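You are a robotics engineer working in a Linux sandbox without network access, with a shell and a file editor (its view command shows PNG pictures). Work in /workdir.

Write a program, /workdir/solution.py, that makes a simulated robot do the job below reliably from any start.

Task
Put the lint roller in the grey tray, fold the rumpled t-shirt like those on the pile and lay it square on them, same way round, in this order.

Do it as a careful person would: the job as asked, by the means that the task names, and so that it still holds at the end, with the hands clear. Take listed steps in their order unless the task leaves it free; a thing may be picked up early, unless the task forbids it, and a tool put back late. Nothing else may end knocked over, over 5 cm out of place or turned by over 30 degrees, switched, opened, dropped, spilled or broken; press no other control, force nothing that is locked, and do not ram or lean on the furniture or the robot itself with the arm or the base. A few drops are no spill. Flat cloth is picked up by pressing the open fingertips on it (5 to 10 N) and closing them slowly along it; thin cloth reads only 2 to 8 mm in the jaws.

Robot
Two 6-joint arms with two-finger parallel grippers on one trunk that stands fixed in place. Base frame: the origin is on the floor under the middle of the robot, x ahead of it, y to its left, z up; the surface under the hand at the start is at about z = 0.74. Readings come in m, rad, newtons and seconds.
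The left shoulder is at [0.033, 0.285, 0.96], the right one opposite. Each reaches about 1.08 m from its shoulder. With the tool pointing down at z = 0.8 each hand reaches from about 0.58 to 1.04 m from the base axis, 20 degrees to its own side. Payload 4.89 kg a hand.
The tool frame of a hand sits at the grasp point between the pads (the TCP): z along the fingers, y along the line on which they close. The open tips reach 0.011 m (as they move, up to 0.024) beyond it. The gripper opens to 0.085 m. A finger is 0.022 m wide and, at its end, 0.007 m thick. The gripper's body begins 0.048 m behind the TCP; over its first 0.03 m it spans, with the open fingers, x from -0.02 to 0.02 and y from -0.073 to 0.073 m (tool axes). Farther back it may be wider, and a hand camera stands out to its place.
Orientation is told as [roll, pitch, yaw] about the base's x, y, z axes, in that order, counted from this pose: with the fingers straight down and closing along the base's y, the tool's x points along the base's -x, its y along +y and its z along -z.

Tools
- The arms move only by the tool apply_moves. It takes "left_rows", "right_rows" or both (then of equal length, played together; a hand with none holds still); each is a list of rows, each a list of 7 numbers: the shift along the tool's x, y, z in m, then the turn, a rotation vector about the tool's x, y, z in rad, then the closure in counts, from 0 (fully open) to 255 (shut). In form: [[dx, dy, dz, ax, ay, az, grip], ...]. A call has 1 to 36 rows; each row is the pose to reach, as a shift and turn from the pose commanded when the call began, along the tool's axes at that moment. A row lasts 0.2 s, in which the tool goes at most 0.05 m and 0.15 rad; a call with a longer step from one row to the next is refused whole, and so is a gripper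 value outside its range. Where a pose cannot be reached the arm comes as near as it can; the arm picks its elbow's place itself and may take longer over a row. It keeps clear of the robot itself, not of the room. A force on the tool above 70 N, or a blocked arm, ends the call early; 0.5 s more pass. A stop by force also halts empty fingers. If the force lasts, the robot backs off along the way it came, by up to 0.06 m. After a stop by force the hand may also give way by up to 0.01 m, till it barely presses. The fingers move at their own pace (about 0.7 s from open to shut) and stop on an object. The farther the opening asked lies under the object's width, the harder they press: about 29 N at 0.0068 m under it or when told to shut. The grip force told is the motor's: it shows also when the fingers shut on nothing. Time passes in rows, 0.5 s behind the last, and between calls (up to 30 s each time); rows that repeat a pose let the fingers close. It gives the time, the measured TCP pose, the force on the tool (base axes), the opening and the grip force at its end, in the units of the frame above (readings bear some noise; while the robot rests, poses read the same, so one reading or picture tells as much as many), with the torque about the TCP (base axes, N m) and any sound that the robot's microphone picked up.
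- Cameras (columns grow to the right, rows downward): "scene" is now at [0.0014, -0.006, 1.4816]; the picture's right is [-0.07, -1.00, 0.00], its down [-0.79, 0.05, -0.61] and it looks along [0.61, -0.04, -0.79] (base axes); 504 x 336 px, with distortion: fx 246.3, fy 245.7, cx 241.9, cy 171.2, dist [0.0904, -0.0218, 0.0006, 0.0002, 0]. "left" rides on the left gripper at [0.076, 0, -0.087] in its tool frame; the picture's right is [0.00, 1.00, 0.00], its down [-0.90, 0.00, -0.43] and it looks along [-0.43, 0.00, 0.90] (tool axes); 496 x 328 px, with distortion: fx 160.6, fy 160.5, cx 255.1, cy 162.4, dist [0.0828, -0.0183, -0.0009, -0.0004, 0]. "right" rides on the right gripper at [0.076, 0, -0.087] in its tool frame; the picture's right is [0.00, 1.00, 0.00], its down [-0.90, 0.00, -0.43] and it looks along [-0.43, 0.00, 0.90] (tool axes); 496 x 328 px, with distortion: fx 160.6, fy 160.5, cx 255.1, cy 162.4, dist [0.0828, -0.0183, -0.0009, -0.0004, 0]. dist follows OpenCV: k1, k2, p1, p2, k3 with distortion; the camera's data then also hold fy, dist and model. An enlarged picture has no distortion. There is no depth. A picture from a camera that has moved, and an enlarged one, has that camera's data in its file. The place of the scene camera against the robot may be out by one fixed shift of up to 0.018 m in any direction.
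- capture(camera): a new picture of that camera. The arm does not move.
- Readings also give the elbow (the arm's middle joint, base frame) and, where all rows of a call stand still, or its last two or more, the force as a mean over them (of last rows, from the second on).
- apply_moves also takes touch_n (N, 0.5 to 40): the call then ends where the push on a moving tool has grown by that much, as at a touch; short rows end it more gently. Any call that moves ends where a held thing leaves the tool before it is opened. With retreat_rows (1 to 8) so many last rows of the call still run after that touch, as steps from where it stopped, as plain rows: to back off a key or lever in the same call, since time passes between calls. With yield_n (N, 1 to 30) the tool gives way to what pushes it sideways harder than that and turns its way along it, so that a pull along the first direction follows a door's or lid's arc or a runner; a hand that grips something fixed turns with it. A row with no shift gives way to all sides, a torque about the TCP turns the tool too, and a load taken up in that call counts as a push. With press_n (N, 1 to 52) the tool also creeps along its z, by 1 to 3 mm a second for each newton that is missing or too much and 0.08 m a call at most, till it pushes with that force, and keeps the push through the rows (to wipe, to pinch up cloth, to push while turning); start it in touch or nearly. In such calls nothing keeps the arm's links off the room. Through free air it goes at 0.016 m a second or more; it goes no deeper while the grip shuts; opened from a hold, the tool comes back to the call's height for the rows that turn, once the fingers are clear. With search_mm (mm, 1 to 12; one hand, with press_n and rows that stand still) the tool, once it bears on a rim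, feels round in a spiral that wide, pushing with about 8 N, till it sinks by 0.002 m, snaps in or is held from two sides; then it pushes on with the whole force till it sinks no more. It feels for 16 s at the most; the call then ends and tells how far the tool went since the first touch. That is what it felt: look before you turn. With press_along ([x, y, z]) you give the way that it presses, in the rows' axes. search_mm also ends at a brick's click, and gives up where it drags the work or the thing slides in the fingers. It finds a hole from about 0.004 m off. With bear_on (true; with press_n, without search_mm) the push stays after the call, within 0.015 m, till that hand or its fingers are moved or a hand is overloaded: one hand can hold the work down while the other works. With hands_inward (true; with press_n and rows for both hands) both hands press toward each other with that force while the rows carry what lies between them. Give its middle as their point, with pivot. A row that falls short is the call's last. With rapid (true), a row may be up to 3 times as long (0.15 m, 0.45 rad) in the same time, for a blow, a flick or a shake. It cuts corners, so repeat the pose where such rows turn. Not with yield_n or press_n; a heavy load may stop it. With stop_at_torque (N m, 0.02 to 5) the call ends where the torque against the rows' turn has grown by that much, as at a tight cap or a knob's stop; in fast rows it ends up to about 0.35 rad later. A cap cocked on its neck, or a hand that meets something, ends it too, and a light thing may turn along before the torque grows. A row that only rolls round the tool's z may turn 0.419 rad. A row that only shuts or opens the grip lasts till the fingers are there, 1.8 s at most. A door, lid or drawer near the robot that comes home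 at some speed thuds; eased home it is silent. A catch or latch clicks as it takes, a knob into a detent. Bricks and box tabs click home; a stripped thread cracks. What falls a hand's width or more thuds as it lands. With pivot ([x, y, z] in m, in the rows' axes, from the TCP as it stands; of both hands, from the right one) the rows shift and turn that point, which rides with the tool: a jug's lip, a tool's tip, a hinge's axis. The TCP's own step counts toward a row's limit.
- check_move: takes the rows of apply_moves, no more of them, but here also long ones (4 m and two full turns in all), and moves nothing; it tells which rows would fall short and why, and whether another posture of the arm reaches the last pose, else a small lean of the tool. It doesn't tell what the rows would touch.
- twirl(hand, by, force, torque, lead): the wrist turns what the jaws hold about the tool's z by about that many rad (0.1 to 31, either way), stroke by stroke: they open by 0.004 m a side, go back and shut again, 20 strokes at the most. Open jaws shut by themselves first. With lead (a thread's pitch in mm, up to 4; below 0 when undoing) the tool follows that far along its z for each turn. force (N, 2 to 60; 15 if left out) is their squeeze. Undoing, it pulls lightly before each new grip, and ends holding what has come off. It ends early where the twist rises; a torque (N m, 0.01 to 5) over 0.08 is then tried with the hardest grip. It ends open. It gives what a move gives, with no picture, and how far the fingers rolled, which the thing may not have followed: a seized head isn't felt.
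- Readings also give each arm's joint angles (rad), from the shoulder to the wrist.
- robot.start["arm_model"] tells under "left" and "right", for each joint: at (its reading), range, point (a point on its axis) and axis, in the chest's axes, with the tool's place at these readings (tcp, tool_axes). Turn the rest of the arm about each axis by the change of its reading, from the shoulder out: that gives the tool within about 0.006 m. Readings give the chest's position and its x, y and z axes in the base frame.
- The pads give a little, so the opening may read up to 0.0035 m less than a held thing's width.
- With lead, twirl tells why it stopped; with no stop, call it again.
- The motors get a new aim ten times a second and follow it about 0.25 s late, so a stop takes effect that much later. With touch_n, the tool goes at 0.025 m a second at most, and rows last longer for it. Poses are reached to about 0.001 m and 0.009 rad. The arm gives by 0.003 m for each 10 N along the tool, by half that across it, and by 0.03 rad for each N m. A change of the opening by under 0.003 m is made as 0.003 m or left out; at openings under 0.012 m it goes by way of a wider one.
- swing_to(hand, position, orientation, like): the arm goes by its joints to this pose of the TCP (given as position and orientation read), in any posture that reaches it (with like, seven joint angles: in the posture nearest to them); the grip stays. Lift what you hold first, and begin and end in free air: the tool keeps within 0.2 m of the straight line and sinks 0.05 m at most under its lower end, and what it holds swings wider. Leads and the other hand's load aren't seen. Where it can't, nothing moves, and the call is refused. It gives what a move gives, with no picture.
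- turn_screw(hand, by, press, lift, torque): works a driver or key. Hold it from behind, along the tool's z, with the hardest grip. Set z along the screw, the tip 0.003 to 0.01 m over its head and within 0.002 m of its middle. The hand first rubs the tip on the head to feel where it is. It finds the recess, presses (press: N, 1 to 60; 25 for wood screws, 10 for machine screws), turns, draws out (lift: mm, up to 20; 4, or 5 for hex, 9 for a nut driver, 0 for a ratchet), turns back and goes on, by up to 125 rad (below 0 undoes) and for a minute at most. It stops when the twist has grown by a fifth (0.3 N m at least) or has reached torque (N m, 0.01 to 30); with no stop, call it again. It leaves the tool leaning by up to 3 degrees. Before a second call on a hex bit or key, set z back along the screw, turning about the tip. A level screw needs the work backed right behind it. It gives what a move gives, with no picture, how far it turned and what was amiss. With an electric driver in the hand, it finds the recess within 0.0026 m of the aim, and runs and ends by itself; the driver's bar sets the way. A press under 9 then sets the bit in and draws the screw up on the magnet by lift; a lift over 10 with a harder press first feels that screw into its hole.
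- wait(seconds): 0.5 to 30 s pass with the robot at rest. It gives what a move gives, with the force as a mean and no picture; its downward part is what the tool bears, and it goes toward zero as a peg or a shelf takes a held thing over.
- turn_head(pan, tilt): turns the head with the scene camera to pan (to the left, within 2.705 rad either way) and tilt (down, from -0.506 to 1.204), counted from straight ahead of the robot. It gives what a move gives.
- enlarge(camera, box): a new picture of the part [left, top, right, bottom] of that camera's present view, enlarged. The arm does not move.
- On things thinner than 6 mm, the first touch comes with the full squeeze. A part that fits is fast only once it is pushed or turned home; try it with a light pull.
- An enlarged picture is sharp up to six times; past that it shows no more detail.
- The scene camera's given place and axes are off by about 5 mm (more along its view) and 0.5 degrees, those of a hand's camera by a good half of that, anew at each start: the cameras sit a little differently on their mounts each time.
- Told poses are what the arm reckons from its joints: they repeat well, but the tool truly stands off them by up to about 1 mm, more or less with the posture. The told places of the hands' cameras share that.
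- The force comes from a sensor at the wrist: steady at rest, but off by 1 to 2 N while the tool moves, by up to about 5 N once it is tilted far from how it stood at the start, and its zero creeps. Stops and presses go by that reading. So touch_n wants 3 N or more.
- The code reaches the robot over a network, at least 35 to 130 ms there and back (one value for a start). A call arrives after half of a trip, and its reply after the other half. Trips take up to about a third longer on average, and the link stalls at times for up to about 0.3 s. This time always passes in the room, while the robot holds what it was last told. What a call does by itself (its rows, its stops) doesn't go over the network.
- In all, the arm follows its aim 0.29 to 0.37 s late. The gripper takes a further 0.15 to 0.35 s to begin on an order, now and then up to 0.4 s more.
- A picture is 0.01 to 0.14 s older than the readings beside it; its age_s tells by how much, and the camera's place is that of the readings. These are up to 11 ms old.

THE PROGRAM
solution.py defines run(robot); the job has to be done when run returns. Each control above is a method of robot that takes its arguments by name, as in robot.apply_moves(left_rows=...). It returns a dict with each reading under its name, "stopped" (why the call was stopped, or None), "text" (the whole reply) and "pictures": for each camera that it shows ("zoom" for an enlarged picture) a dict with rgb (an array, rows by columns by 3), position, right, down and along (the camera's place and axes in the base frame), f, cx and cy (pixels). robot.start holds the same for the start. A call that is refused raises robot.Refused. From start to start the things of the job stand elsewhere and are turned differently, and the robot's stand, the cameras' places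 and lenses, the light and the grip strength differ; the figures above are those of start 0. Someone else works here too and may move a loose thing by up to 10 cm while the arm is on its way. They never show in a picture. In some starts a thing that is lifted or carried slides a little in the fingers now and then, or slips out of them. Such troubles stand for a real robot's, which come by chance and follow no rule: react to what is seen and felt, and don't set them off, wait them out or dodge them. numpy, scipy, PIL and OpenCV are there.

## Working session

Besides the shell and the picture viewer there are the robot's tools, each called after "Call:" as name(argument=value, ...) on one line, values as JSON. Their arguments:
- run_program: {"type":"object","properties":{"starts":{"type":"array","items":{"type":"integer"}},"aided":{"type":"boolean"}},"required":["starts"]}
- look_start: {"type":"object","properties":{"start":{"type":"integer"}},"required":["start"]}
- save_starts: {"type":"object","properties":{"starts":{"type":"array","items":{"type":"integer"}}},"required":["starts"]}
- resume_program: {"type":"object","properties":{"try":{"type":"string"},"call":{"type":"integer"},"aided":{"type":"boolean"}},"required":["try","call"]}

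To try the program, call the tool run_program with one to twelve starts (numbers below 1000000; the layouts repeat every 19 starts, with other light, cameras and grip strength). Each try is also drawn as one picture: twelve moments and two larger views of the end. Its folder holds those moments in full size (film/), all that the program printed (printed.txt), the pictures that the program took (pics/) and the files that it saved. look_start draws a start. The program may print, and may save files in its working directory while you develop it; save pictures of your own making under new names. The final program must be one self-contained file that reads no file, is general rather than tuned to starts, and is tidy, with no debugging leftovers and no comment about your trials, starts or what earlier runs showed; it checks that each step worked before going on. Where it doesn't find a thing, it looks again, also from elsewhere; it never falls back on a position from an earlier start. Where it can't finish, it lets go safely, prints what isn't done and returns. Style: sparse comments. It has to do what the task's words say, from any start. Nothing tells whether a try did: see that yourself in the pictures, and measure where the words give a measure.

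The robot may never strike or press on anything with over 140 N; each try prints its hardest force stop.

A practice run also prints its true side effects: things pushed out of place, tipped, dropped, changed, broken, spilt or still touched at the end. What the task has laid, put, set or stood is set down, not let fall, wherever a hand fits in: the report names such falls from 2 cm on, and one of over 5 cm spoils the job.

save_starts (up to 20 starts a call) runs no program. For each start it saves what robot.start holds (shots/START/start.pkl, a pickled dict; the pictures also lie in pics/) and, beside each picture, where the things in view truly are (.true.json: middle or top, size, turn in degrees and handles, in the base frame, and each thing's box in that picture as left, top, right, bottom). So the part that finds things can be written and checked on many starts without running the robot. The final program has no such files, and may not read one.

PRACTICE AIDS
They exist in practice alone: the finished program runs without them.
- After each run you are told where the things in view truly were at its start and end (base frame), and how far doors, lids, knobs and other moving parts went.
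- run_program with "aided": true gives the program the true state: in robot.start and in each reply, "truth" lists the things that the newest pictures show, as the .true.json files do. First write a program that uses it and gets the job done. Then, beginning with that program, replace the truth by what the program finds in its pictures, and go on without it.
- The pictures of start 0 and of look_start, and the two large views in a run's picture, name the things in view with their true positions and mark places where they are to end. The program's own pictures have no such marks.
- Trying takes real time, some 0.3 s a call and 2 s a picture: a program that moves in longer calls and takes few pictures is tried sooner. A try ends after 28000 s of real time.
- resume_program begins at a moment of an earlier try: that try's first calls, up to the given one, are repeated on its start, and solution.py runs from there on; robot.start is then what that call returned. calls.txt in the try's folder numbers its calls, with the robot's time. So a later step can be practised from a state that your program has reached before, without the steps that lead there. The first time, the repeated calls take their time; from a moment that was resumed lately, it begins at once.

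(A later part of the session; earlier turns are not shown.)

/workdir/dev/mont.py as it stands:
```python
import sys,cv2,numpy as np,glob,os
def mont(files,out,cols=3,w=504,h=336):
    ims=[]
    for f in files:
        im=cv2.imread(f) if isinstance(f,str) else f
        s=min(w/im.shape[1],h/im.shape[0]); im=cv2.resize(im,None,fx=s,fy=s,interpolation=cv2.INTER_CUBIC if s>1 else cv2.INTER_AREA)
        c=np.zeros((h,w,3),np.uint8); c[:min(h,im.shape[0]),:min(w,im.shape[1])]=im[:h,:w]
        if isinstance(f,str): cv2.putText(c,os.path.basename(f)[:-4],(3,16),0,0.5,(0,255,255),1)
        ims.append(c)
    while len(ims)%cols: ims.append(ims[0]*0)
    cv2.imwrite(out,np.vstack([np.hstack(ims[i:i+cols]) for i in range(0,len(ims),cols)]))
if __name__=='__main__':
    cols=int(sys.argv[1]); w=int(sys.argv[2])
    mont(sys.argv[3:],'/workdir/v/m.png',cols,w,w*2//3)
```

View /workdir/v/m.png

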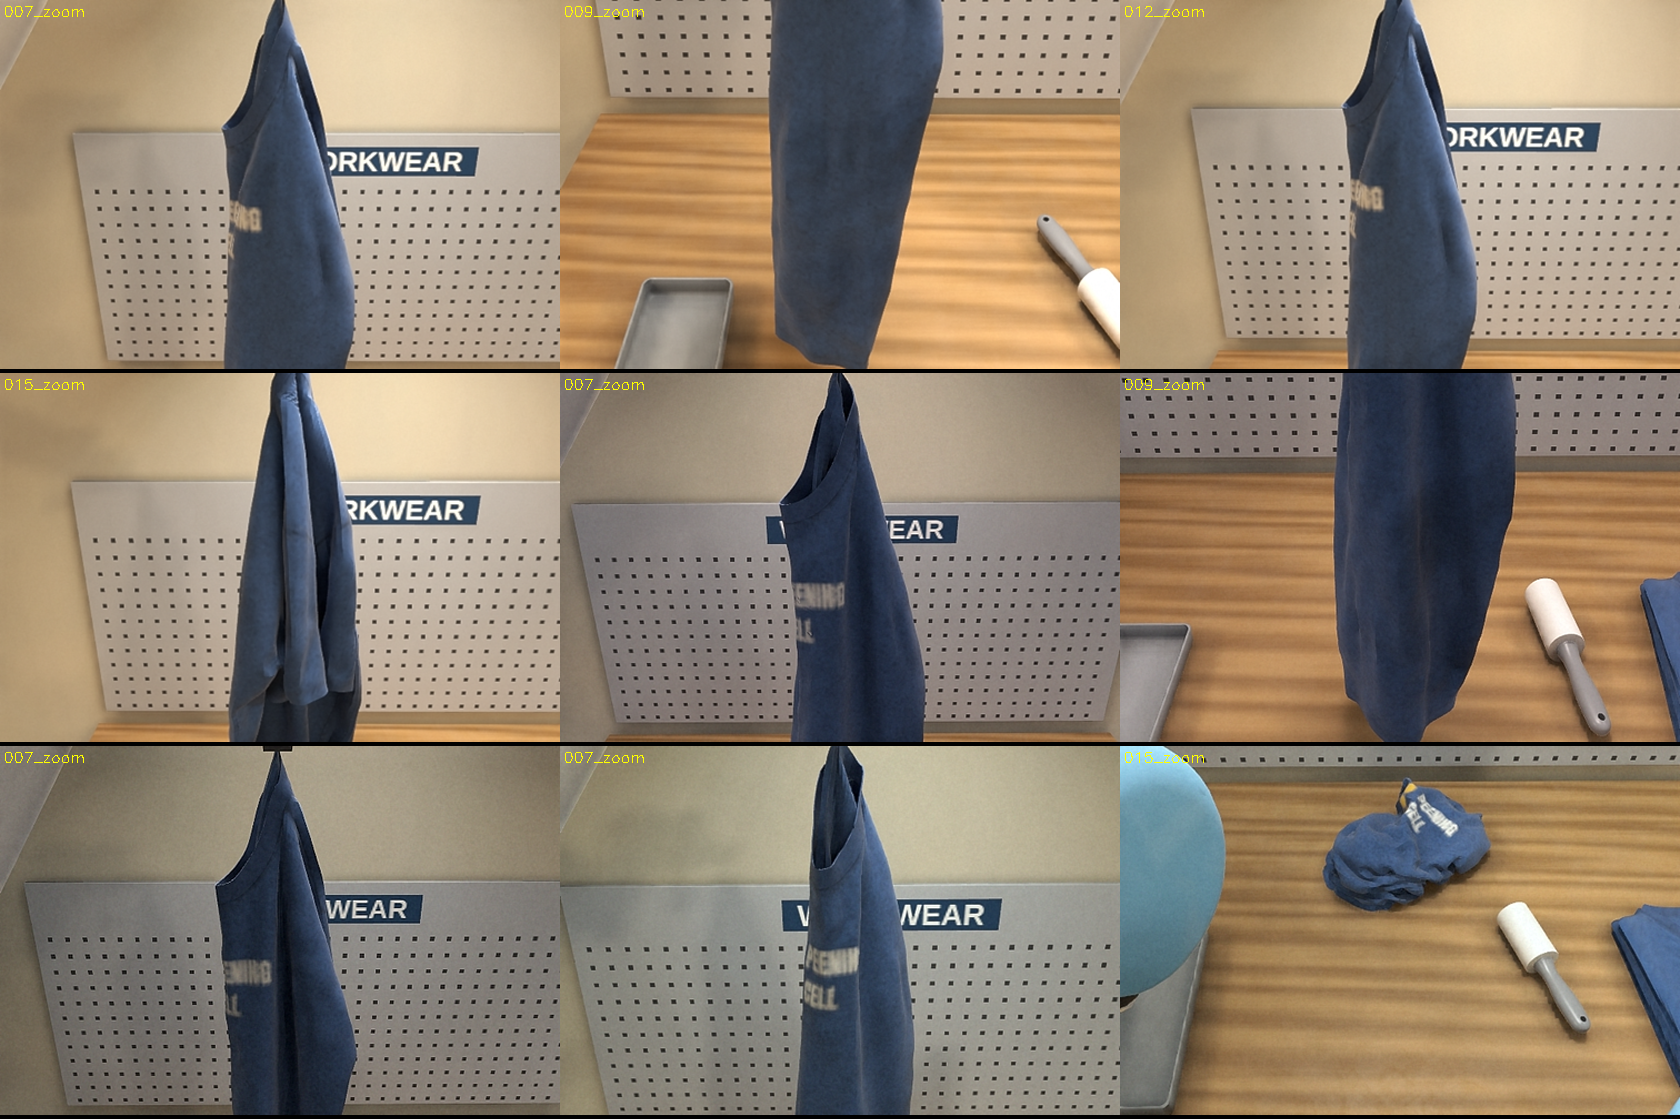

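```bash
mkdir -p /workdir/src && cd /workdir && cat > src/a_geom.py <<'EOF'
"""Lint roller into the tray; then spread the t-shirt, fold it and lay it on the pile."""
import numpy as np
import cv2
from scipy import ndimage, optimize
from scipy.spatial.transform import Rotation

HANDS = ('left', 'right')
SIDE = {'left': 1, 'right': -1}
OTHER = {'left': 'right', 'right': 'left'}
UP = np.array([0.0, 0.0, 1.0])
DOWNWARD = np.diag([-1.0, 1.0, -1.0])
OPEN, SHUT = 0.085, 0.0


class Trouble(Exception):
    """A step did not work out."""


# ---------------------------------------------------------------- geometry

def unit(v):
    v = np.asarray(v, float)
    return v / max(np.linalg.norm(v), 1e-9)


def norm(v):
    return float(np.linalg.norm(v))


def at(xy, z):
    return np.array([xy[0], xy[1], z], float)


def heading(v):
    return float(np.arctan2(v[1], v[0]))


def along(angle):
    return np.array([np.cos(angle), np.sin(angle)])


def across(v):
    return np.array([-v[1], v[0]])


def wrap(angle, period=2 * np.pi):
    return (angle + period / 2) % period - period / 2


def rotation(rotvec):
    return cv2.Rodrigues(np.asarray(rotvec, float))[0]


def rotvec(matrix):
    return Rotation.from_matrix(matrix).as_rotvec()


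def tool(yaw=0.0, lean=0.0):
    """Fingers down, turned by yaw, then leaning toward that heading about the closing line."""
    return rotation([0, 0, yaw]) @ rotation([0, -lean, 0]) @ DOWNWARD


def tip_length(opening):
    """How far the fingertips reach beyond the TCP."""
    return 0.024 - 0.057 * (1 - np.sqrt(1 - ((opening / 2 - 0.006) / 0.057) ** 2))


class Arm:
    """Closed-form kinematics of one arm, elbow up."""

    def __init__(self, hand, start):
        model = start['arm_model'][hand]
        point = np.array(model['point']) + start['chest position']
        self.side = SIDE[hand]
        self.base = point[0]
        self.limits = np.array(model['range'])[[0, 1, 3, 4, 5, 6]]
        axis = np.array(model['axis'])

        def length(i, j):
            return norm(np.cross(point[j] - point[i], axis[i]))
        self.upper, self.fore, self.wrist = length(1, 3), length(3, 4), length(5, 6)
        self.offset = abs((point[5] - point[0]) @ axis[1])
        tcp = np.array(model['tcp']) + start['chest position']
        self.hand = abs((tcp - point[5]) @ axis[6])
        self.wrist = abs((point[6] - point[5]) @ axis[5])

    def solve(self, p, R):
        """Joint angles, the links' end points and the reach to spare; None if out of range."""
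        z = R[:, 2]
        centre = p - self.hand * z - self.base
        out = centre[0] ** 2 + centre[1] ** 2 - self.offset ** 2
        if out < 0.005:
            return None
        out = np.sqrt(out)
        pan = heading(centre) + self.side * np.arctan2(self.offset, out)
        e, n = at(along(pan), 0), at(across(along(pan)), 0)
        sideways = self.side * (z @ n)
        if abs(sideways) > 0.93:
            return None
        phi = np.arctan2(-z[2], z @ e)
        w = np.sin(phi) * e + np.cos(phi) * UP
        a, b = out - self.wrist * np.sin(phi), centre[2] - self.wrist * np.cos(phi)
        spare = self.upper + self.fore - np.hypot(a, b)
        bend = (a * a + b * b - self.upper ** 2 - self.fore ** 2) / (2 * self.upper * self.fore)
        if abs(bend) > 0.998:
            return None
        elbow = np.arccos(bend)
        lift = np.arctan2(a, b) - np.arctan2(self.fore * np.sin(elbow), self.upper + self.fore * bend)
        x = R[:, 0]
        roll = np.arctan2(self.side * (x @ np.cross(z, w)), -x @ w)
        q = np.array([-self.side * pan, lift, elbow, lift + elbow + np.pi / 2 - phi,
                      np.pi / 2 + np.arcsin(sideways), roll])
        if np.any(q < self.limits[:, 0] + 0.05) or np.any(q > self.limits[:, 1] - 0.05):
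            return None
        joint = self.upper * (np.sin(lift) * e + np.cos(lift) * UP)
        inward = -self.side * self.offset * n
        chain = [inward, joint + inward, joint, a * e + b * UP, a * e + b * UP + inward, centre]
        return q, np.array(chain + [p - 0.03 * z - self.base]) + self.base, spare

    def reaches(self, p, R, spare=0.012):
        found = self.solve(p, R)
        return found is not None and found[2] >= spare

    def lean_to_reach(self, p, R, most=2.2):
        """R, leaning outward just as far as the reach needs."""
        axis = at(across(unit((p - self.base)[:2])), 0)
        for spare in (0.025, 0.008):
            for lean in np.arange(0, most + 0.01, 0.04):
                leaning = rotation(-lean * axis) @ R
                if self.reaches(p, leaning, spare):
                    return leaning
        return None
EOF
cat > src/b_motion.py <<'EOF'


# ---------------------------------------------------------------- motion

class Goal:
    """Where a hand is to go; what is None stays. R leans by itself where the reach needs it."""

    def __init__(self, p=None, R=None, opening=None):
        self.p = None if p is None else np.array(p, float)
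        self.R, self.opening = R, opening


class Leg:
    """One straight stretch for one or both hands; pace is the longest step of a row."""

    def __init__(self, goals=None, pace=0.048, rows=1, **hands):
        self.goals, self.pace, self.rows = dict(goals or {}, **hands), pace, rows


FAST = 0.13


class Hands:
    def __init__(self, robot):
        self.robot = robot
        self.now = robot.start
        self.arm = {h: Arm(h, robot.start) for h in HANDS}
        self.p, self.R, self.opening = {}, {}, {}
        for h in HANDS:
            self.sync(h)
            self.opening[h] = OPEN if self.gap(h) > 0.02 else SHUT
        self.wanted = dict(self.R)

    def pose(self, h):
        turn = Rotation.from_euler('xyz', self.now[h + '_orientation']).as_matrix()
        return np.array(self.now[h + '_position'], float), turn @ DOWNWARD

    def sync(self, h):
        self.p[h], self.R[h] = self.pose(h)

    def gap(self, h):
        return self.now[h + '_opening']

    def force(self, h):
        return np.array(self.now[h + '_force'], float)

    def plan(self, legs, state=None):
        """Rows as absolute poses for each hand, and the orientations wanted at the end."""
        moving = [h for h in HANDS if any(h in leg.goals for leg in legs)]
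        now = {h: (self.p[h], self.R[h], self.opening[h], self.wanted[h]) for h in moving}
        now.update(state or {})
        rows = {h: [] for h in moving}
        for leg in legs:
            begin, end = dict(now), {}
            for h in moving:
                goal, (p, _, opening, wanted) = leg.goals.get(h, Goal()), now[h]
                end[h] = (p if goal.p is None else goal.p, wanted if goal.R is None else goal.R,
                          opening if goal.opening is None else goal.opening)
            pieces = max(1, int(np.ceil(max(norm(end[h][0] - now[h][0]) for h in moving) / (8 * 0.048))))
            for piece in range(1, pieces + 1):
                part, to = piece / pieces, {}
                for h in moving:
                    p0, R0, opening0, wanted0 = begin[h]
                    p = p0 + part * (end[h][0] - p0)
                    wanted = wanted0 @ rotation(part * rotvec(wanted0.T @ end[h][1]))
                    still = norm(p - p0) < 1e-6 and norm(wanted - wanted0) < 1e-6
                    R = R0 if still else self.arm[h].lean_to_reach(p, wanted)
                    if R is None:
                        raise Trouble(f'the {h} hand cannot reach {np.round(p, 2)}')
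                    to[h] = (p, R, opening0 + part * (end[h][2] - opening0), wanted)
                turns = {h: rotvec(now[h][1].T @ to[h][1]) for h in moving}
                turn_pace = 0.14 if leg.pace <= 0.05 else 0.3
                count = max([leg.rows] + [int(np.ceil(max(norm(to[h][0] - now[h][0]) / leg.pace,
                                                           norm(turns[h]) / turn_pace))) for h in moving])
                for h in moving:
                    p0, R0, opening0, _ = now[h]
                    rows[h] += [(p0 + u * (to[h][0] - p0), R0 @ rotation(u * turns[h]),
                                 opening0 + u * (to[h][2] - opening0)) for u in np.arange(1, count + 1) / count]
                now = to
        return rows, {h: now[h][3] for h in moving}

    def go(self, *legs, **options):
        """Play the legs. Returns True where a touch that was asked for ended them."""
        rows, wanted = self.plan(legs)
        if any(leg.pace > 0.05 for leg in legs):
            options['rapid'] = True
        count = len(next(iter(rows.values())))
        for first in range(0, count, 36):
            batch = {h: poses[first:first + 36] for h, poses in rows.items()}
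            call = {h + '_rows': [[*map(float, self.R[h].T @ (p - self.p[h])), *map(float, rotvec(self.R[h].T @ R)),
                                   float(np.clip(255 * (1 - opening / OPEN), 0, 255))] for p, R, opening in poses]
                    for h, poses in batch.items()}
            try:
                self.now = self.robot.apply_moves(**call, **options)
            except self.robot.Refused as refusal:
                raise Trouble(f'a move was refused: {refusal}')
            short = 'out of reach' in self.now['text']
            for h, poses in batch.items():
                self.p[h], self.R[h], self.opening[h] = poses[-1]
                self.wanted[h] = wanted[h]
                off = norm(self.pose(h)[0] - self.p[h])
                if self.now['stopped'] or short or (off > 0.002 and self.p[h][2] > self.clear_height):
                    self.sync(h)
                    short = short and (off > 0.01 or len(batch) > 1)
            if self.now['stopped'] and 'touch_n' in options and 'as was asked' in self.now['stopped']:
                return True
            if self.now['stopped'] or short:
                raise Trouble(self.now['stopped'] or 'a move fell short')
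        return False

    clear_height = 0.85
EOF
cat > src/c_view.py <<'EOF'


# ---------------------------------------------------------------- pictures

def project(picture, points):
    d = np.asarray(points, np.float32) - np.asarray(picture['position'], np.float32)
    axes = np.array([picture['right'], picture['down'], picture['along']], np.float32)
    x, y, z = np.moveaxis(d @ axes.T, -1, 0)
    z = np.maximum(z, 1e-3)
    x, y = np.clip(x / z, -2.2, 2.2), np.clip(y / z, -2.2, 2.2)
    if picture.get('dist') is not None:
        k1, k2, p1, p2, k3 = np.float32(picture['dist'])
        r2 = np.minimum(x * x + y * y, 3.2)
        k = 1 + r2 * (k1 + r2 * (k2 + r2 * k3))
        x, y = (x * k + 2 * p1 * x * y + p2 * (r2 + 2 * x * x),
                y * k + p1 * (r2 + 2 * y * y) + 2 * p2 * x * y)
    return np.stack([picture['cx'] + picture['f'] * x, picture['cy'] + picture.get('fy', picture['f']) * y], -1)


def ray(picture, pixel):
    f = picture['f']
    matrix = np.array([[f, 0, picture['cx']], [0, picture.get('fy', f), picture['cy']], [0, 0, 1]])
    dist = np.asarray(picture['dist'], float) if picture.get('dist') is not None else None
    x, y = cv2.undistortPoints(np.array([[pixel]], float), matrix, dist).ravel()
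    return unit(x * np.asarray(picture['right']) + y * np.asarray(picture['down']) + picture['along'])


class Grid:
    """A map of a level plane: rows run with x, columns with y."""

    def __init__(self, low, high, cell):
        self.low, self.cell = np.array(low, float), cell
        self.shape = tuple(np.ceil((np.array(high) - self.low) / cell).astype(int) + 1)
        self.xy = np.float32(self.low + cell * np.moveaxis(np.indices(self.shape), 0, -1))

    def pixels(self, xy):
        return ((np.asarray(xy) - self.low) / self.cell)[..., ::-1]

    def places(self, pixels):
        return self.low + self.cell * np.asarray(pixels, float)[..., ::-1]

    def fill(self, polygon):
        mask = np.zeros(self.shape, np.uint8)
        cv2.fillPoly(mask, [np.int32(np.round(16 * self.pixels(polygon)))], 1, shift=4)
        return mask > 0

    def disc(self, radius):
        size = 2 * max(1, int(round(radius / self.cell))) + 1
        return cv2.getStructuringElement(cv2.MORPH_ELLIPSE, (size, size))

    def morph(self, mask, kind, radius):
        return cv2.morphologyEx(np.uint8(mask), kind, self.disc(radius)) > 0

    def blobs(self, mask, least):
        """Connected parts of at least that area, the largest first."""
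        count, labels, stats, _ = cv2.connectedComponentsWithStats(np.uint8(mask))
        order = 1 + np.argsort(-stats[1:, cv2.CC_STAT_AREA])
        return [labels == i for i in order if stats[i, cv2.CC_STAT_AREA] * self.cell ** 2 >= least]

    def area(self, mask):
        return np.count_nonzero(mask) * self.cell ** 2

    def outline(self, mask):
        contours = cv2.findContours(np.uint8(mask), cv2.RETR_EXTERNAL, cv2.CHAIN_APPROX_NONE)[0]
        return self.places(max(contours, key=len)[:, 0])

    def view(self, picture, z):
        """The picture's colours on the plane at height z, and where they are valid."""
        uv = np.float32(project(picture, np.dstack([self.xy, np.full(self.shape, z, np.float32)])))
        rgb = cv2.remap(picture['rgb'], uv, None, cv2.INTER_LINEAR)
        seen = cv2.remap(np.uint8(~picture['hidden']), uv, None, cv2.INTER_NEAREST) > 0
        return rgb, seen


def tint(rgb):
    """Above 0 for blue, below 0 for wood, near 0 for grey and white."""
    rgb = np.float32(rgb)
    return (rgb[..., 2] - rgb[..., 0]) / (rgb[..., 2] + rgb[..., 0] + 12)


def robot_mask(picture, hands):
    """Where the arms and grippers stand in a picture."""
    mask = np.zeros(picture['rgb'].shape[:2], np.uint8)
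    balls = []
    for h in HANDS:
        p, R = hands.pose(h)
        found = hands.arm[h].solve(p, R)
        own = norm(p + R @ [0.076, 0, -0.087] - picture['position']) < 0.03
        if found is not None:
            chain = list(found[1][:-1]) + [p - 0.15 * R[:, 2]]
            for a, b, radius in zip(chain, chain[1:], (0.085, 0.075, 0.068, 0.062, 0.062, 0.055)):
                balls += [(a + u * (b - a), radius) for u in np.linspace(0, 1, 3 + int(norm(b - a) / 0.03))]
            balls += [(chain[5] - 0.04 * R[:, 2], 0.06), (chain[1] + 0.3 * (chain[1] - chain[2]), 0.08)]
        if not own:
            balls.append((p + R @ [0.07, 0, -0.095], 0.04))
        half = hands.gap(h) / 2
        tip = tip_length(2 * half)
        parts = [[(x, y, z) for x in (-0.03, 0.03) for y in (-0.04, 0.04) for z in (-0.15, -0.065)]]
        for s in (-1, 1):
            parts.append([(x, s * (half + y), z) for x in (-0.013, 0.013) for y in (-0.002, 0.012)
                          for z in (tip + 0.002, tip - 0.045)])
            parts.append([(x, s * y, z) for x in (-0.021, 0.021)
                          for y, z in ((half - 0.002, tip - 0.04), (half + 0.03, tip - 0.042), (0.075, -0.07), (0, -0.085))])
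        for part in parts:
            corners = p + np.array(part) @ R.T
            if np.any((corners - picture['position']) @ picture['along'] > 0.02):
                pairs = [a + u * (b - a) for a in corners for b in corners for u in (0.2, 0.4)]
                ahead = [q for q in pairs + list(corners) if (q - picture['position']) @ picture['along'] > 0.01]
                cv2.fillConvexPoly(mask, cv2.convexHull(np.int32(project(picture, np.array(ahead)))), 1)
    ring = np.array([along(a) for a in np.linspace(0, 2 * np.pi, 12, endpoint=False)])
    for centre, radius in balls:
        sight = centre - picture['position']
        if sight @ picture['along'] > 0.3 * norm(sight) and norm(sight) > 1.2 * radius:
            a = unit(np.cross(sight, picture['down']))
            rim = centre + 1.08 * radius * (ring[:, :1] * a + ring[:, 1:] * np.cross(unit(sight), a))
            cv2.fillConvexPoly(mask, cv2.convexHull(np.int32(project(picture, rim))), 1)
    return mask > 0
EOF
cat > dev/t2.py <<'EOF'
import pickle,time,types
for f in ('a_geom','b_motion','c_view'): exec(open(f'/workdir/src/{f}.py').read())
ims=[]
for i in (0,2,9,4):
    s=pickle.load(open(f'/workdir/shots/{i}/start.pkl','rb'))
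    H=Hands(types.SimpleNamespace(start=s))
    for h in HANDS:
        a=H.arm[h]; print(a.base,a.upper,a.fore,a.wrist,a.offset,a.hand, np.round(a.solve(*H.pose(h))[0],3), s[h+'_joint angles'])
    for c in ('scene','left','right'):
        p=s['pictures'][c]; t=time.time(); m=robot_mask(p,H); print(time.time()-t)
        im=p['rgb'][:,:,::-1].copy(); cv2.drawContours(im,cv2.findContours(np.uint8(m),cv2.RETR_LIST,1)[0],-1,(0,0,255),1); ims.append(im)
L=pickle.load(open('/workdir/runs/002_start0/log.pkl','rb'))
H.now=L[2][1]
for h in HANDS: print(np.round(H.arm[h].solve(*H.pose(h))[0],3), H.now[h+'_joint angles'])
import sys; sys.path.insert(0,'/workdir/dev'); from mont import mont
mont(ims,'/workdir/v/m.png')
EOF
python3 dev/t2.py
```

```text
[0.0601 0.42   0.9601] 0.42502882188390756 0.3919822552373211 0.09998960999999996 0.13401828999999996 0.24206481 [0.193 0.247 1.383 1.63  1.571 0.195] [0.194, 0.248, 0.0, 1.381, 1.628, 1.571, 0.194]
[ 0.0601 -0.42    0.9601] 0.4250019024045341 0.39201960421137916 0.10000953999999998 0.13398255999999997 0.24208619999999997 [-0.148 -0.158  1.995  1.837  1.571 -0.15 ] [-0.148, -0.159, 0.0, 1.995, 1.836, 1.571, -0.15]
0.022275209426879883
0.008098840713500977
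0.008340835571289062
[0.06 0.42 0.96] 0.42499746063793525 0.3919954174732293 0.0999595 0.13397908000000003 0.24197089000000002 [-0.688 -0.237  1.869  1.634  1.57  -0.686] [-0.688, -0.237, 0.0, 1.869, 1.634, 1.569, -0.686]
[ 0.06 -0.42  0.96] 0.4249723763379584 0.3920757307992397 0.10002105999999997 0.13399689 0.24199174 [0.527 0.399 1.24  1.64  1.571 0.527] [0.527, 0.4, 0.0, 1.239, 1.641, 1.571, 0.527]
0.021807193756103516
0.008588552474975586
0.008122682571411133
[0.0599 0.4201 0.9601] 0.4249704230833163 0.3919916459260937 0.09993398 0.13396296 0.24197672 [-0.657 -0.408  2.056  1.65   1.57  -0.657] [-0.658, -0.408, 0.0, 2.058, 1.649, 1.569, -0.66]
[ 0.0599 -0.4199  0.9601] 0.42501978665661955 0.39207783973722055 0.10000950000000003 0.13396223000000002 0.24199205999999998 [0.653 0.303 1.271 1.575 1.571 0.653] [0.653, 0.304, 0.0, 1.271, 1.574, 1.571, 0.653]
0.017371177673339844
0.00803685188293457
0.007718086242675781
[0.0601 0.4199 0.96  ] 0.42498450870304844 0.3919309767291329 0.10000354999999994 0.13394579999999998 0.24205126 [0.056 0.019 1.77  1.789 1.571 0.058] [0.056, 0.019, 0.0, 1.768, 1.787, 1.571, 0.058]
[ 0.0601 -0.4201  0.96  ] 0.42497597796457875 0.3919942966933452 0.09996663 0.13397229999999996 0.24199076 [-0.073  0.327  1.476  1.803  1.571 -0.075] [-0.073, 0.326, 0.0, 1.477, 1.803, 1.571, -0.075]
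0.018949508666992188
0.007651090621948242
0.0059909820556640625
[0.693 0.483 1.481 2.308 1.844 0.645] [0.693, 0.482, 0.0, 1.482, 2.309, 1.845, 0.646]
[-0.423  0.461  1.32   1.379  1.745 -0.387] [-0.422, 0.461, 0.0, 1.319, 1.379, 1.745, -0.387]
```

View /workdir/v/m.png

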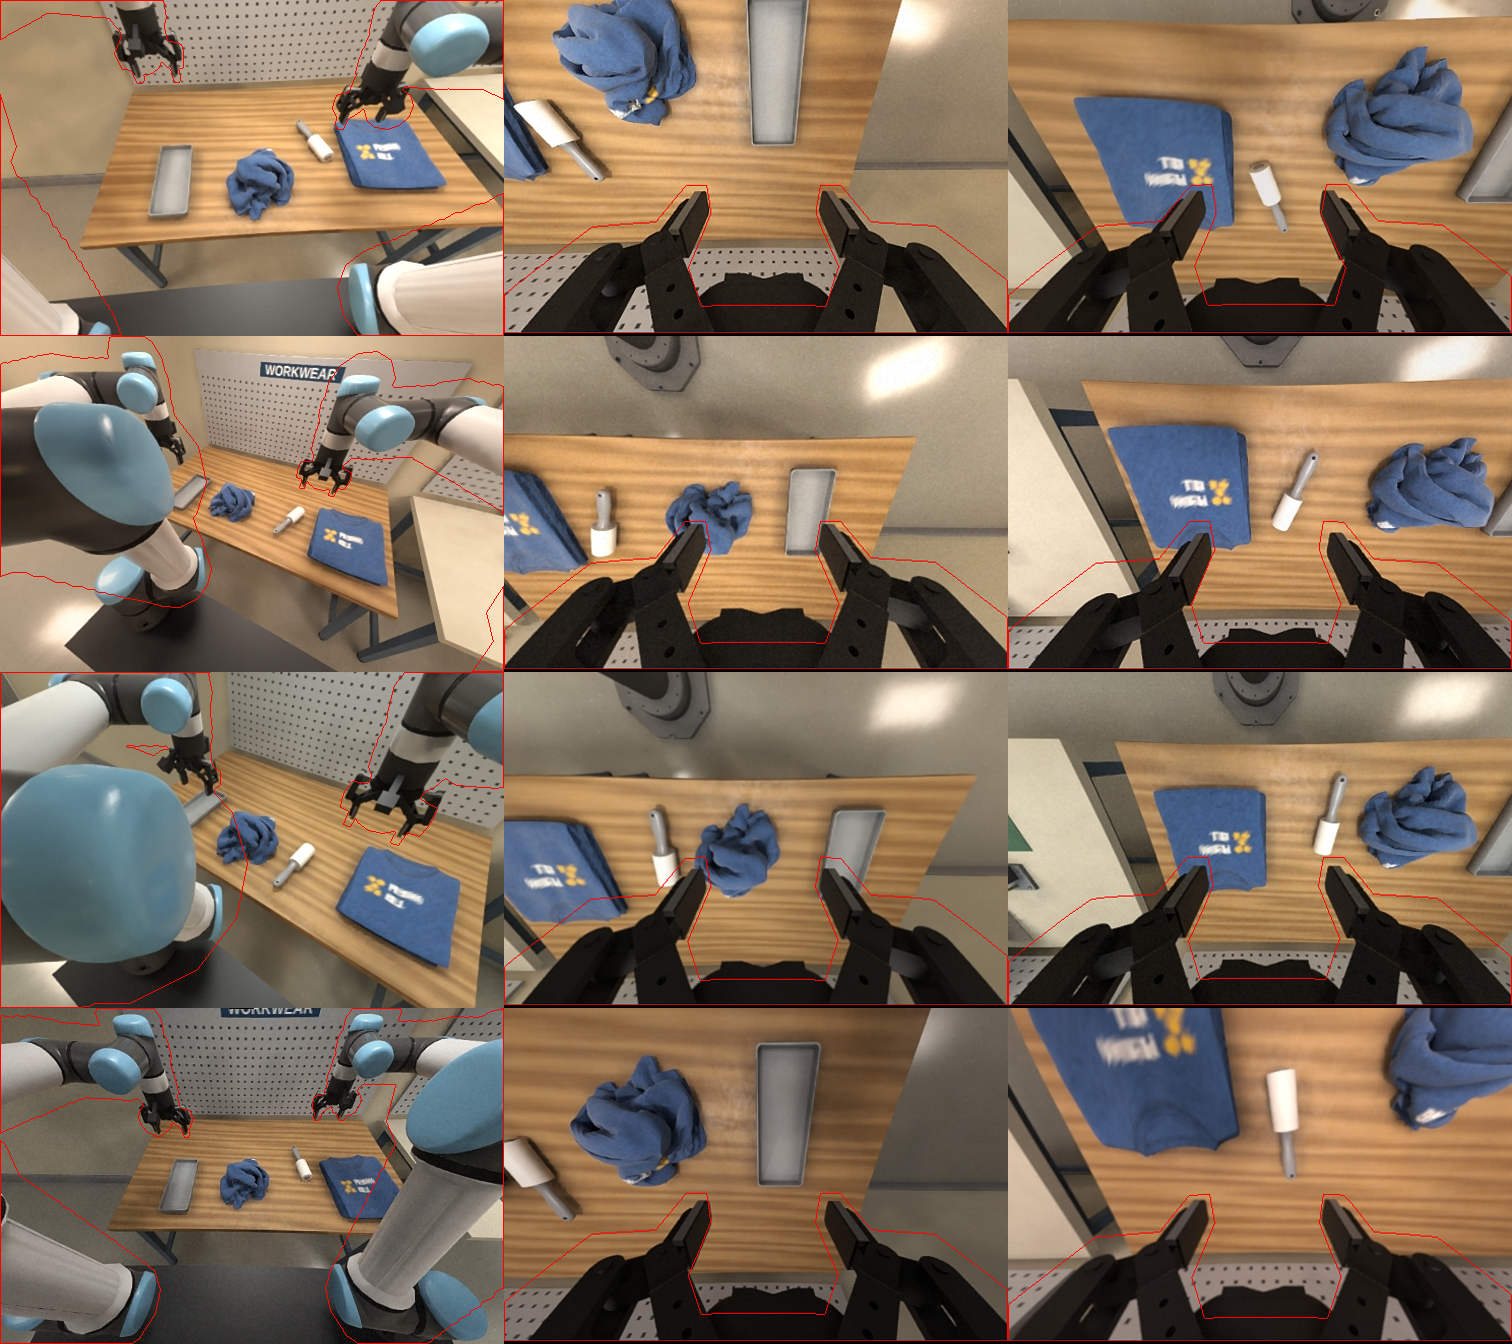

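```bash
cd /workdir; sed -i 's/for z in (-0.15, -0.065)\]\]/for z in (-0.15, -0.052)]]/' src/c_view.py
cat > dev/lib.py <<'EOF'
import pickle,time,types,glob,sys,json,os
sys.path.insert(0,'/workdir/dev')
from mont import mont
for f in sorted(glob.glob('/workdir/src/*.py')): exec(compile(open(f).read(),f,'exec'))
def start(i): return pickle.load(open(f'/workdir/shots/{i}/start.pkl','rb'))
def truth(i):
    d={}
    for c in ('scene','left','right'):
        for t in json.load(open(f'/workdir/shots/{i}/pics/000_{c}.true.json'))['things']:
            if 'centre' in t and not (t['name'].startswith('folded') and t['centre'][2]<0.76): d[t['name']]=t
    return d
def show(im):
    return np.ascontiguousarray(im[::-1,::-1,::-1] if im.ndim==3 else np.dstack([np.uint8(im[::-1,::-1])*(255 if im.dtype==bool else 1)]*3))
EOF
cat > dev/t3.py <<'EOF'
exec(open('/workdir/dev/lib.py').read())
G=Grid((0.1,-1.0),(1.4,1.1),0.005)
ims=[]
for i in range(19):
    s=start(i); H=Hands(types.SimpleNamespace(start=s)); T=truth(i); tx,ty,_=T['grey tray']['centre']
    out=f'{i:2d}'
    for c in ('scene','left','right'):
        p=s['pictures'][c]; p['hidden']=robot_mask(p,H)
        rgb,seen=G.view(p,0.74); t=tint(rgb)
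        table=G.fill([(tx-0.22,ty+0.22),(tx+0.5,ty+0.22),(tx+0.5,ty-1.0),(tx-0.22,ty-1.0)])&seen
        tray=G.fill([(tx-0.1,ty+0.03),(tx+0.1,ty+0.03),(tx+0.1,ty-0.03),(tx-0.1,ty-0.03)])&seen
        floor=G.fill([(tx-0.26,ty+0.22),(tx-0.35,ty+0.22),(tx-0.35,ty-1.0),(tx-0.26,ty-1.0)])&seen
        q=lambda m: np.round(np.percentile(t[m],[2,50,98]),2).tolist() if m.any() else None
        if c!='right': out+=f' | wood {q(table&(t<-0.15))} blue {q(table&(t>0.12))} tray {q(tray) and q(tray)[1]} floor {q(floor) and q(floor)[0]}'
        if c=='scene': ims.append(show(cv2.applyColorMap(np.uint8(np.clip(128+t*220,0,255)),cv2.COLORMAP_JET)*seen[...,None]))
    print(out, T.get('folded blue t-shirt',{}).get('centre'))
mont(ims[:12],'/workdir/v/m.png',3,420,260)
EOF
python3 dev/t3.py
```

```text
 0 | wood [-0.41, -0.34, -0.22] blue [0.13, 0.23, 0.27] tray -0.05 floor -0.21 | wood [-0.39, -0.33, -0.21] blue [0.13, 0.22, 0.28] tray -0.04 floor None [0.617, -0.577, 0.769]
 1 | wood [-0.36, -0.29, -0.2] blue [0.15, 0.27, 0.33] tray 0.02 floor -0.16 | wood [-0.36, -0.3, -0.18] blue [0.13, 0.24, 0.3] tray 0.01 floor -0.16 None
 2 | wood [-0.41, -0.36, -0.22] blue [0.13, 0.21, 0.26] tray None floor -0.21 | wood [-0.4, -0.34, -0.2] blue [0.13, 0.2, 0.27] tray -0.05 floor -0.16 [0.672, -0.168, 0.769]
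 3 | wood [-0.38, -0.33, -0.22] blue [0.14, 0.25, 0.31] tray -0.02 floor -0.11 | wood [-0.41, -0.37, -0.23] blue [0.12, 0.2, 0.26] tray -0.07 floor None [0.652, -0.481, 0.769]
 4 | wood [-0.38, -0.32, -0.22] blue [0.15, 0.26, 0.34] tray -0.02 floor -0.13 | wood [-0.38, -0.34, -0.22] blue [0.14, 0.24, 0.31] tray -0.03 floor None [0.551, -0.543, 0.769]
 5 | wood [-0.36, -0.31, -0.21] blue [0.15, 0.26, 0.33] tray 0.0 floor -0.17 | wood [-0.35, -0.3, -0.19] blue [0.15, 0.25, 0.33] tray 0.01 floor -0.12 None
 6 | wood [-0.36, -0.3, -0.2] blue [0.15, 0.28, 0.33] tray -0.01 floor -0.01 | wood [-0.37, -0.32, -0.23] blue [0.14, 0.23, 0.3] tray -0.04 floor None None
 7 | wood [-0.4, -0.33, -0.2] blue [0.15, 0.25, 0.31] tray -0.03 floor -0.19 | wood [-0.39, -0.34, -0.22] blue [0.13, 0.21, 0.3] tray -0.04 floor -0.15 [0.679, -0.485, 0.769]
 8 | wood [-0.42, -0.36, -0.23] blue [0.14, 0.22, 0.28] tray -0.05 floor -0.19 | wood [-0.37, -0.33, -0.22] blue [0.13, 0.24, 0.29] tray -0.02 floor None None
 9 | wood [-0.37, -0.32, -0.23] blue [0.15, 0.28, 0.32] tray None floor -0.19 | wood [-0.37, -0.32, -0.21] blue [0.15, 0.23, 0.3] tray -0.02 floor -0.14 [0.645, -0.085, 0.769]
10 | wood [-0.39, -0.32, -0.21] blue [0.14, 0.26, 0.31] tray -0.02 floor -0.2 | wood [-0.37, -0.31, -0.21] blue [0.13, 0.25, 0.31] tray -0.01 floor None None
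11 | wood [-0.44, -0.38, -0.21] blue [0.13, 0.18, 0.24] tray -0.08 floor -0.25 | wood [-0.38, -0.33, -0.21] blue [0.13, 0.22, 0.29] tray -0.04 floor -0.15 None
12 | wood [-0.43, -0.35, -0.22] blue [0.14, 0.22, 0.28] tray -0.06 floor -0.21 | wood [-0.38, -0.33, -0.21] blue [0.13, 0.24, 0.3] tray -0.03 floor None [0.656, -0.59, 0.769]
13 | wood [-0.39, -0.33, -0.21] blue [0.14, 0.25, 0.29] tray -0.03 floor -0.17 | wood [-0.4, -0.34, -0.2] blue [0.13, 0.21, 0.28] tray -0.05 floor -0.16 None
14 | wood [-0.39, -0.33, -0.22] blue [0.14, 0.25, 0.31] tray -0.02 floor -0.15 | wood [-0.35, -0.31, -0.21] blue [0.15, 0.26, 0.36] tray 0.0 floor -0.07 [0.699, -0.605, 0.769]
15 | wood [-0.39, -0.31, -0.2] blue [0.14, 0.25, 0.3] tray -0.02 floor -0.18 | wood [-0.37, -0.32, -0.19] blue [0.13, 0.21, 0.28] tray -0.03 floor -0.14 None
16 | wood [-0.36, -0.29, -0.21] blue [0.16, 0.29, 0.36] tray 0.0 floor -0.16 | wood [-0.37, -0.32, -0.22] blue [0.13, 0.25, 0.3] tray -0.03 floor None None
17 | wood [-0.39, -0.33, -0.21] blue [0.15, 0.25, 0.31] tray -0.02 floor -0.17 | wood [-0.38, -0.33, -0.22] blue [0.14, 0.24, 0.32] tray -0.03 floor None [0.606, -0.546, 0.769]
18 | wood [-0.45, -0.38, -0.22] blue [0.13, 0.18, 0.23] tray -0.09 floor -0.23 | wood [-0.42, -0.37, -0.24] blue [0.12, 0.2, 0.25] tray -0.08 floor None None
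```

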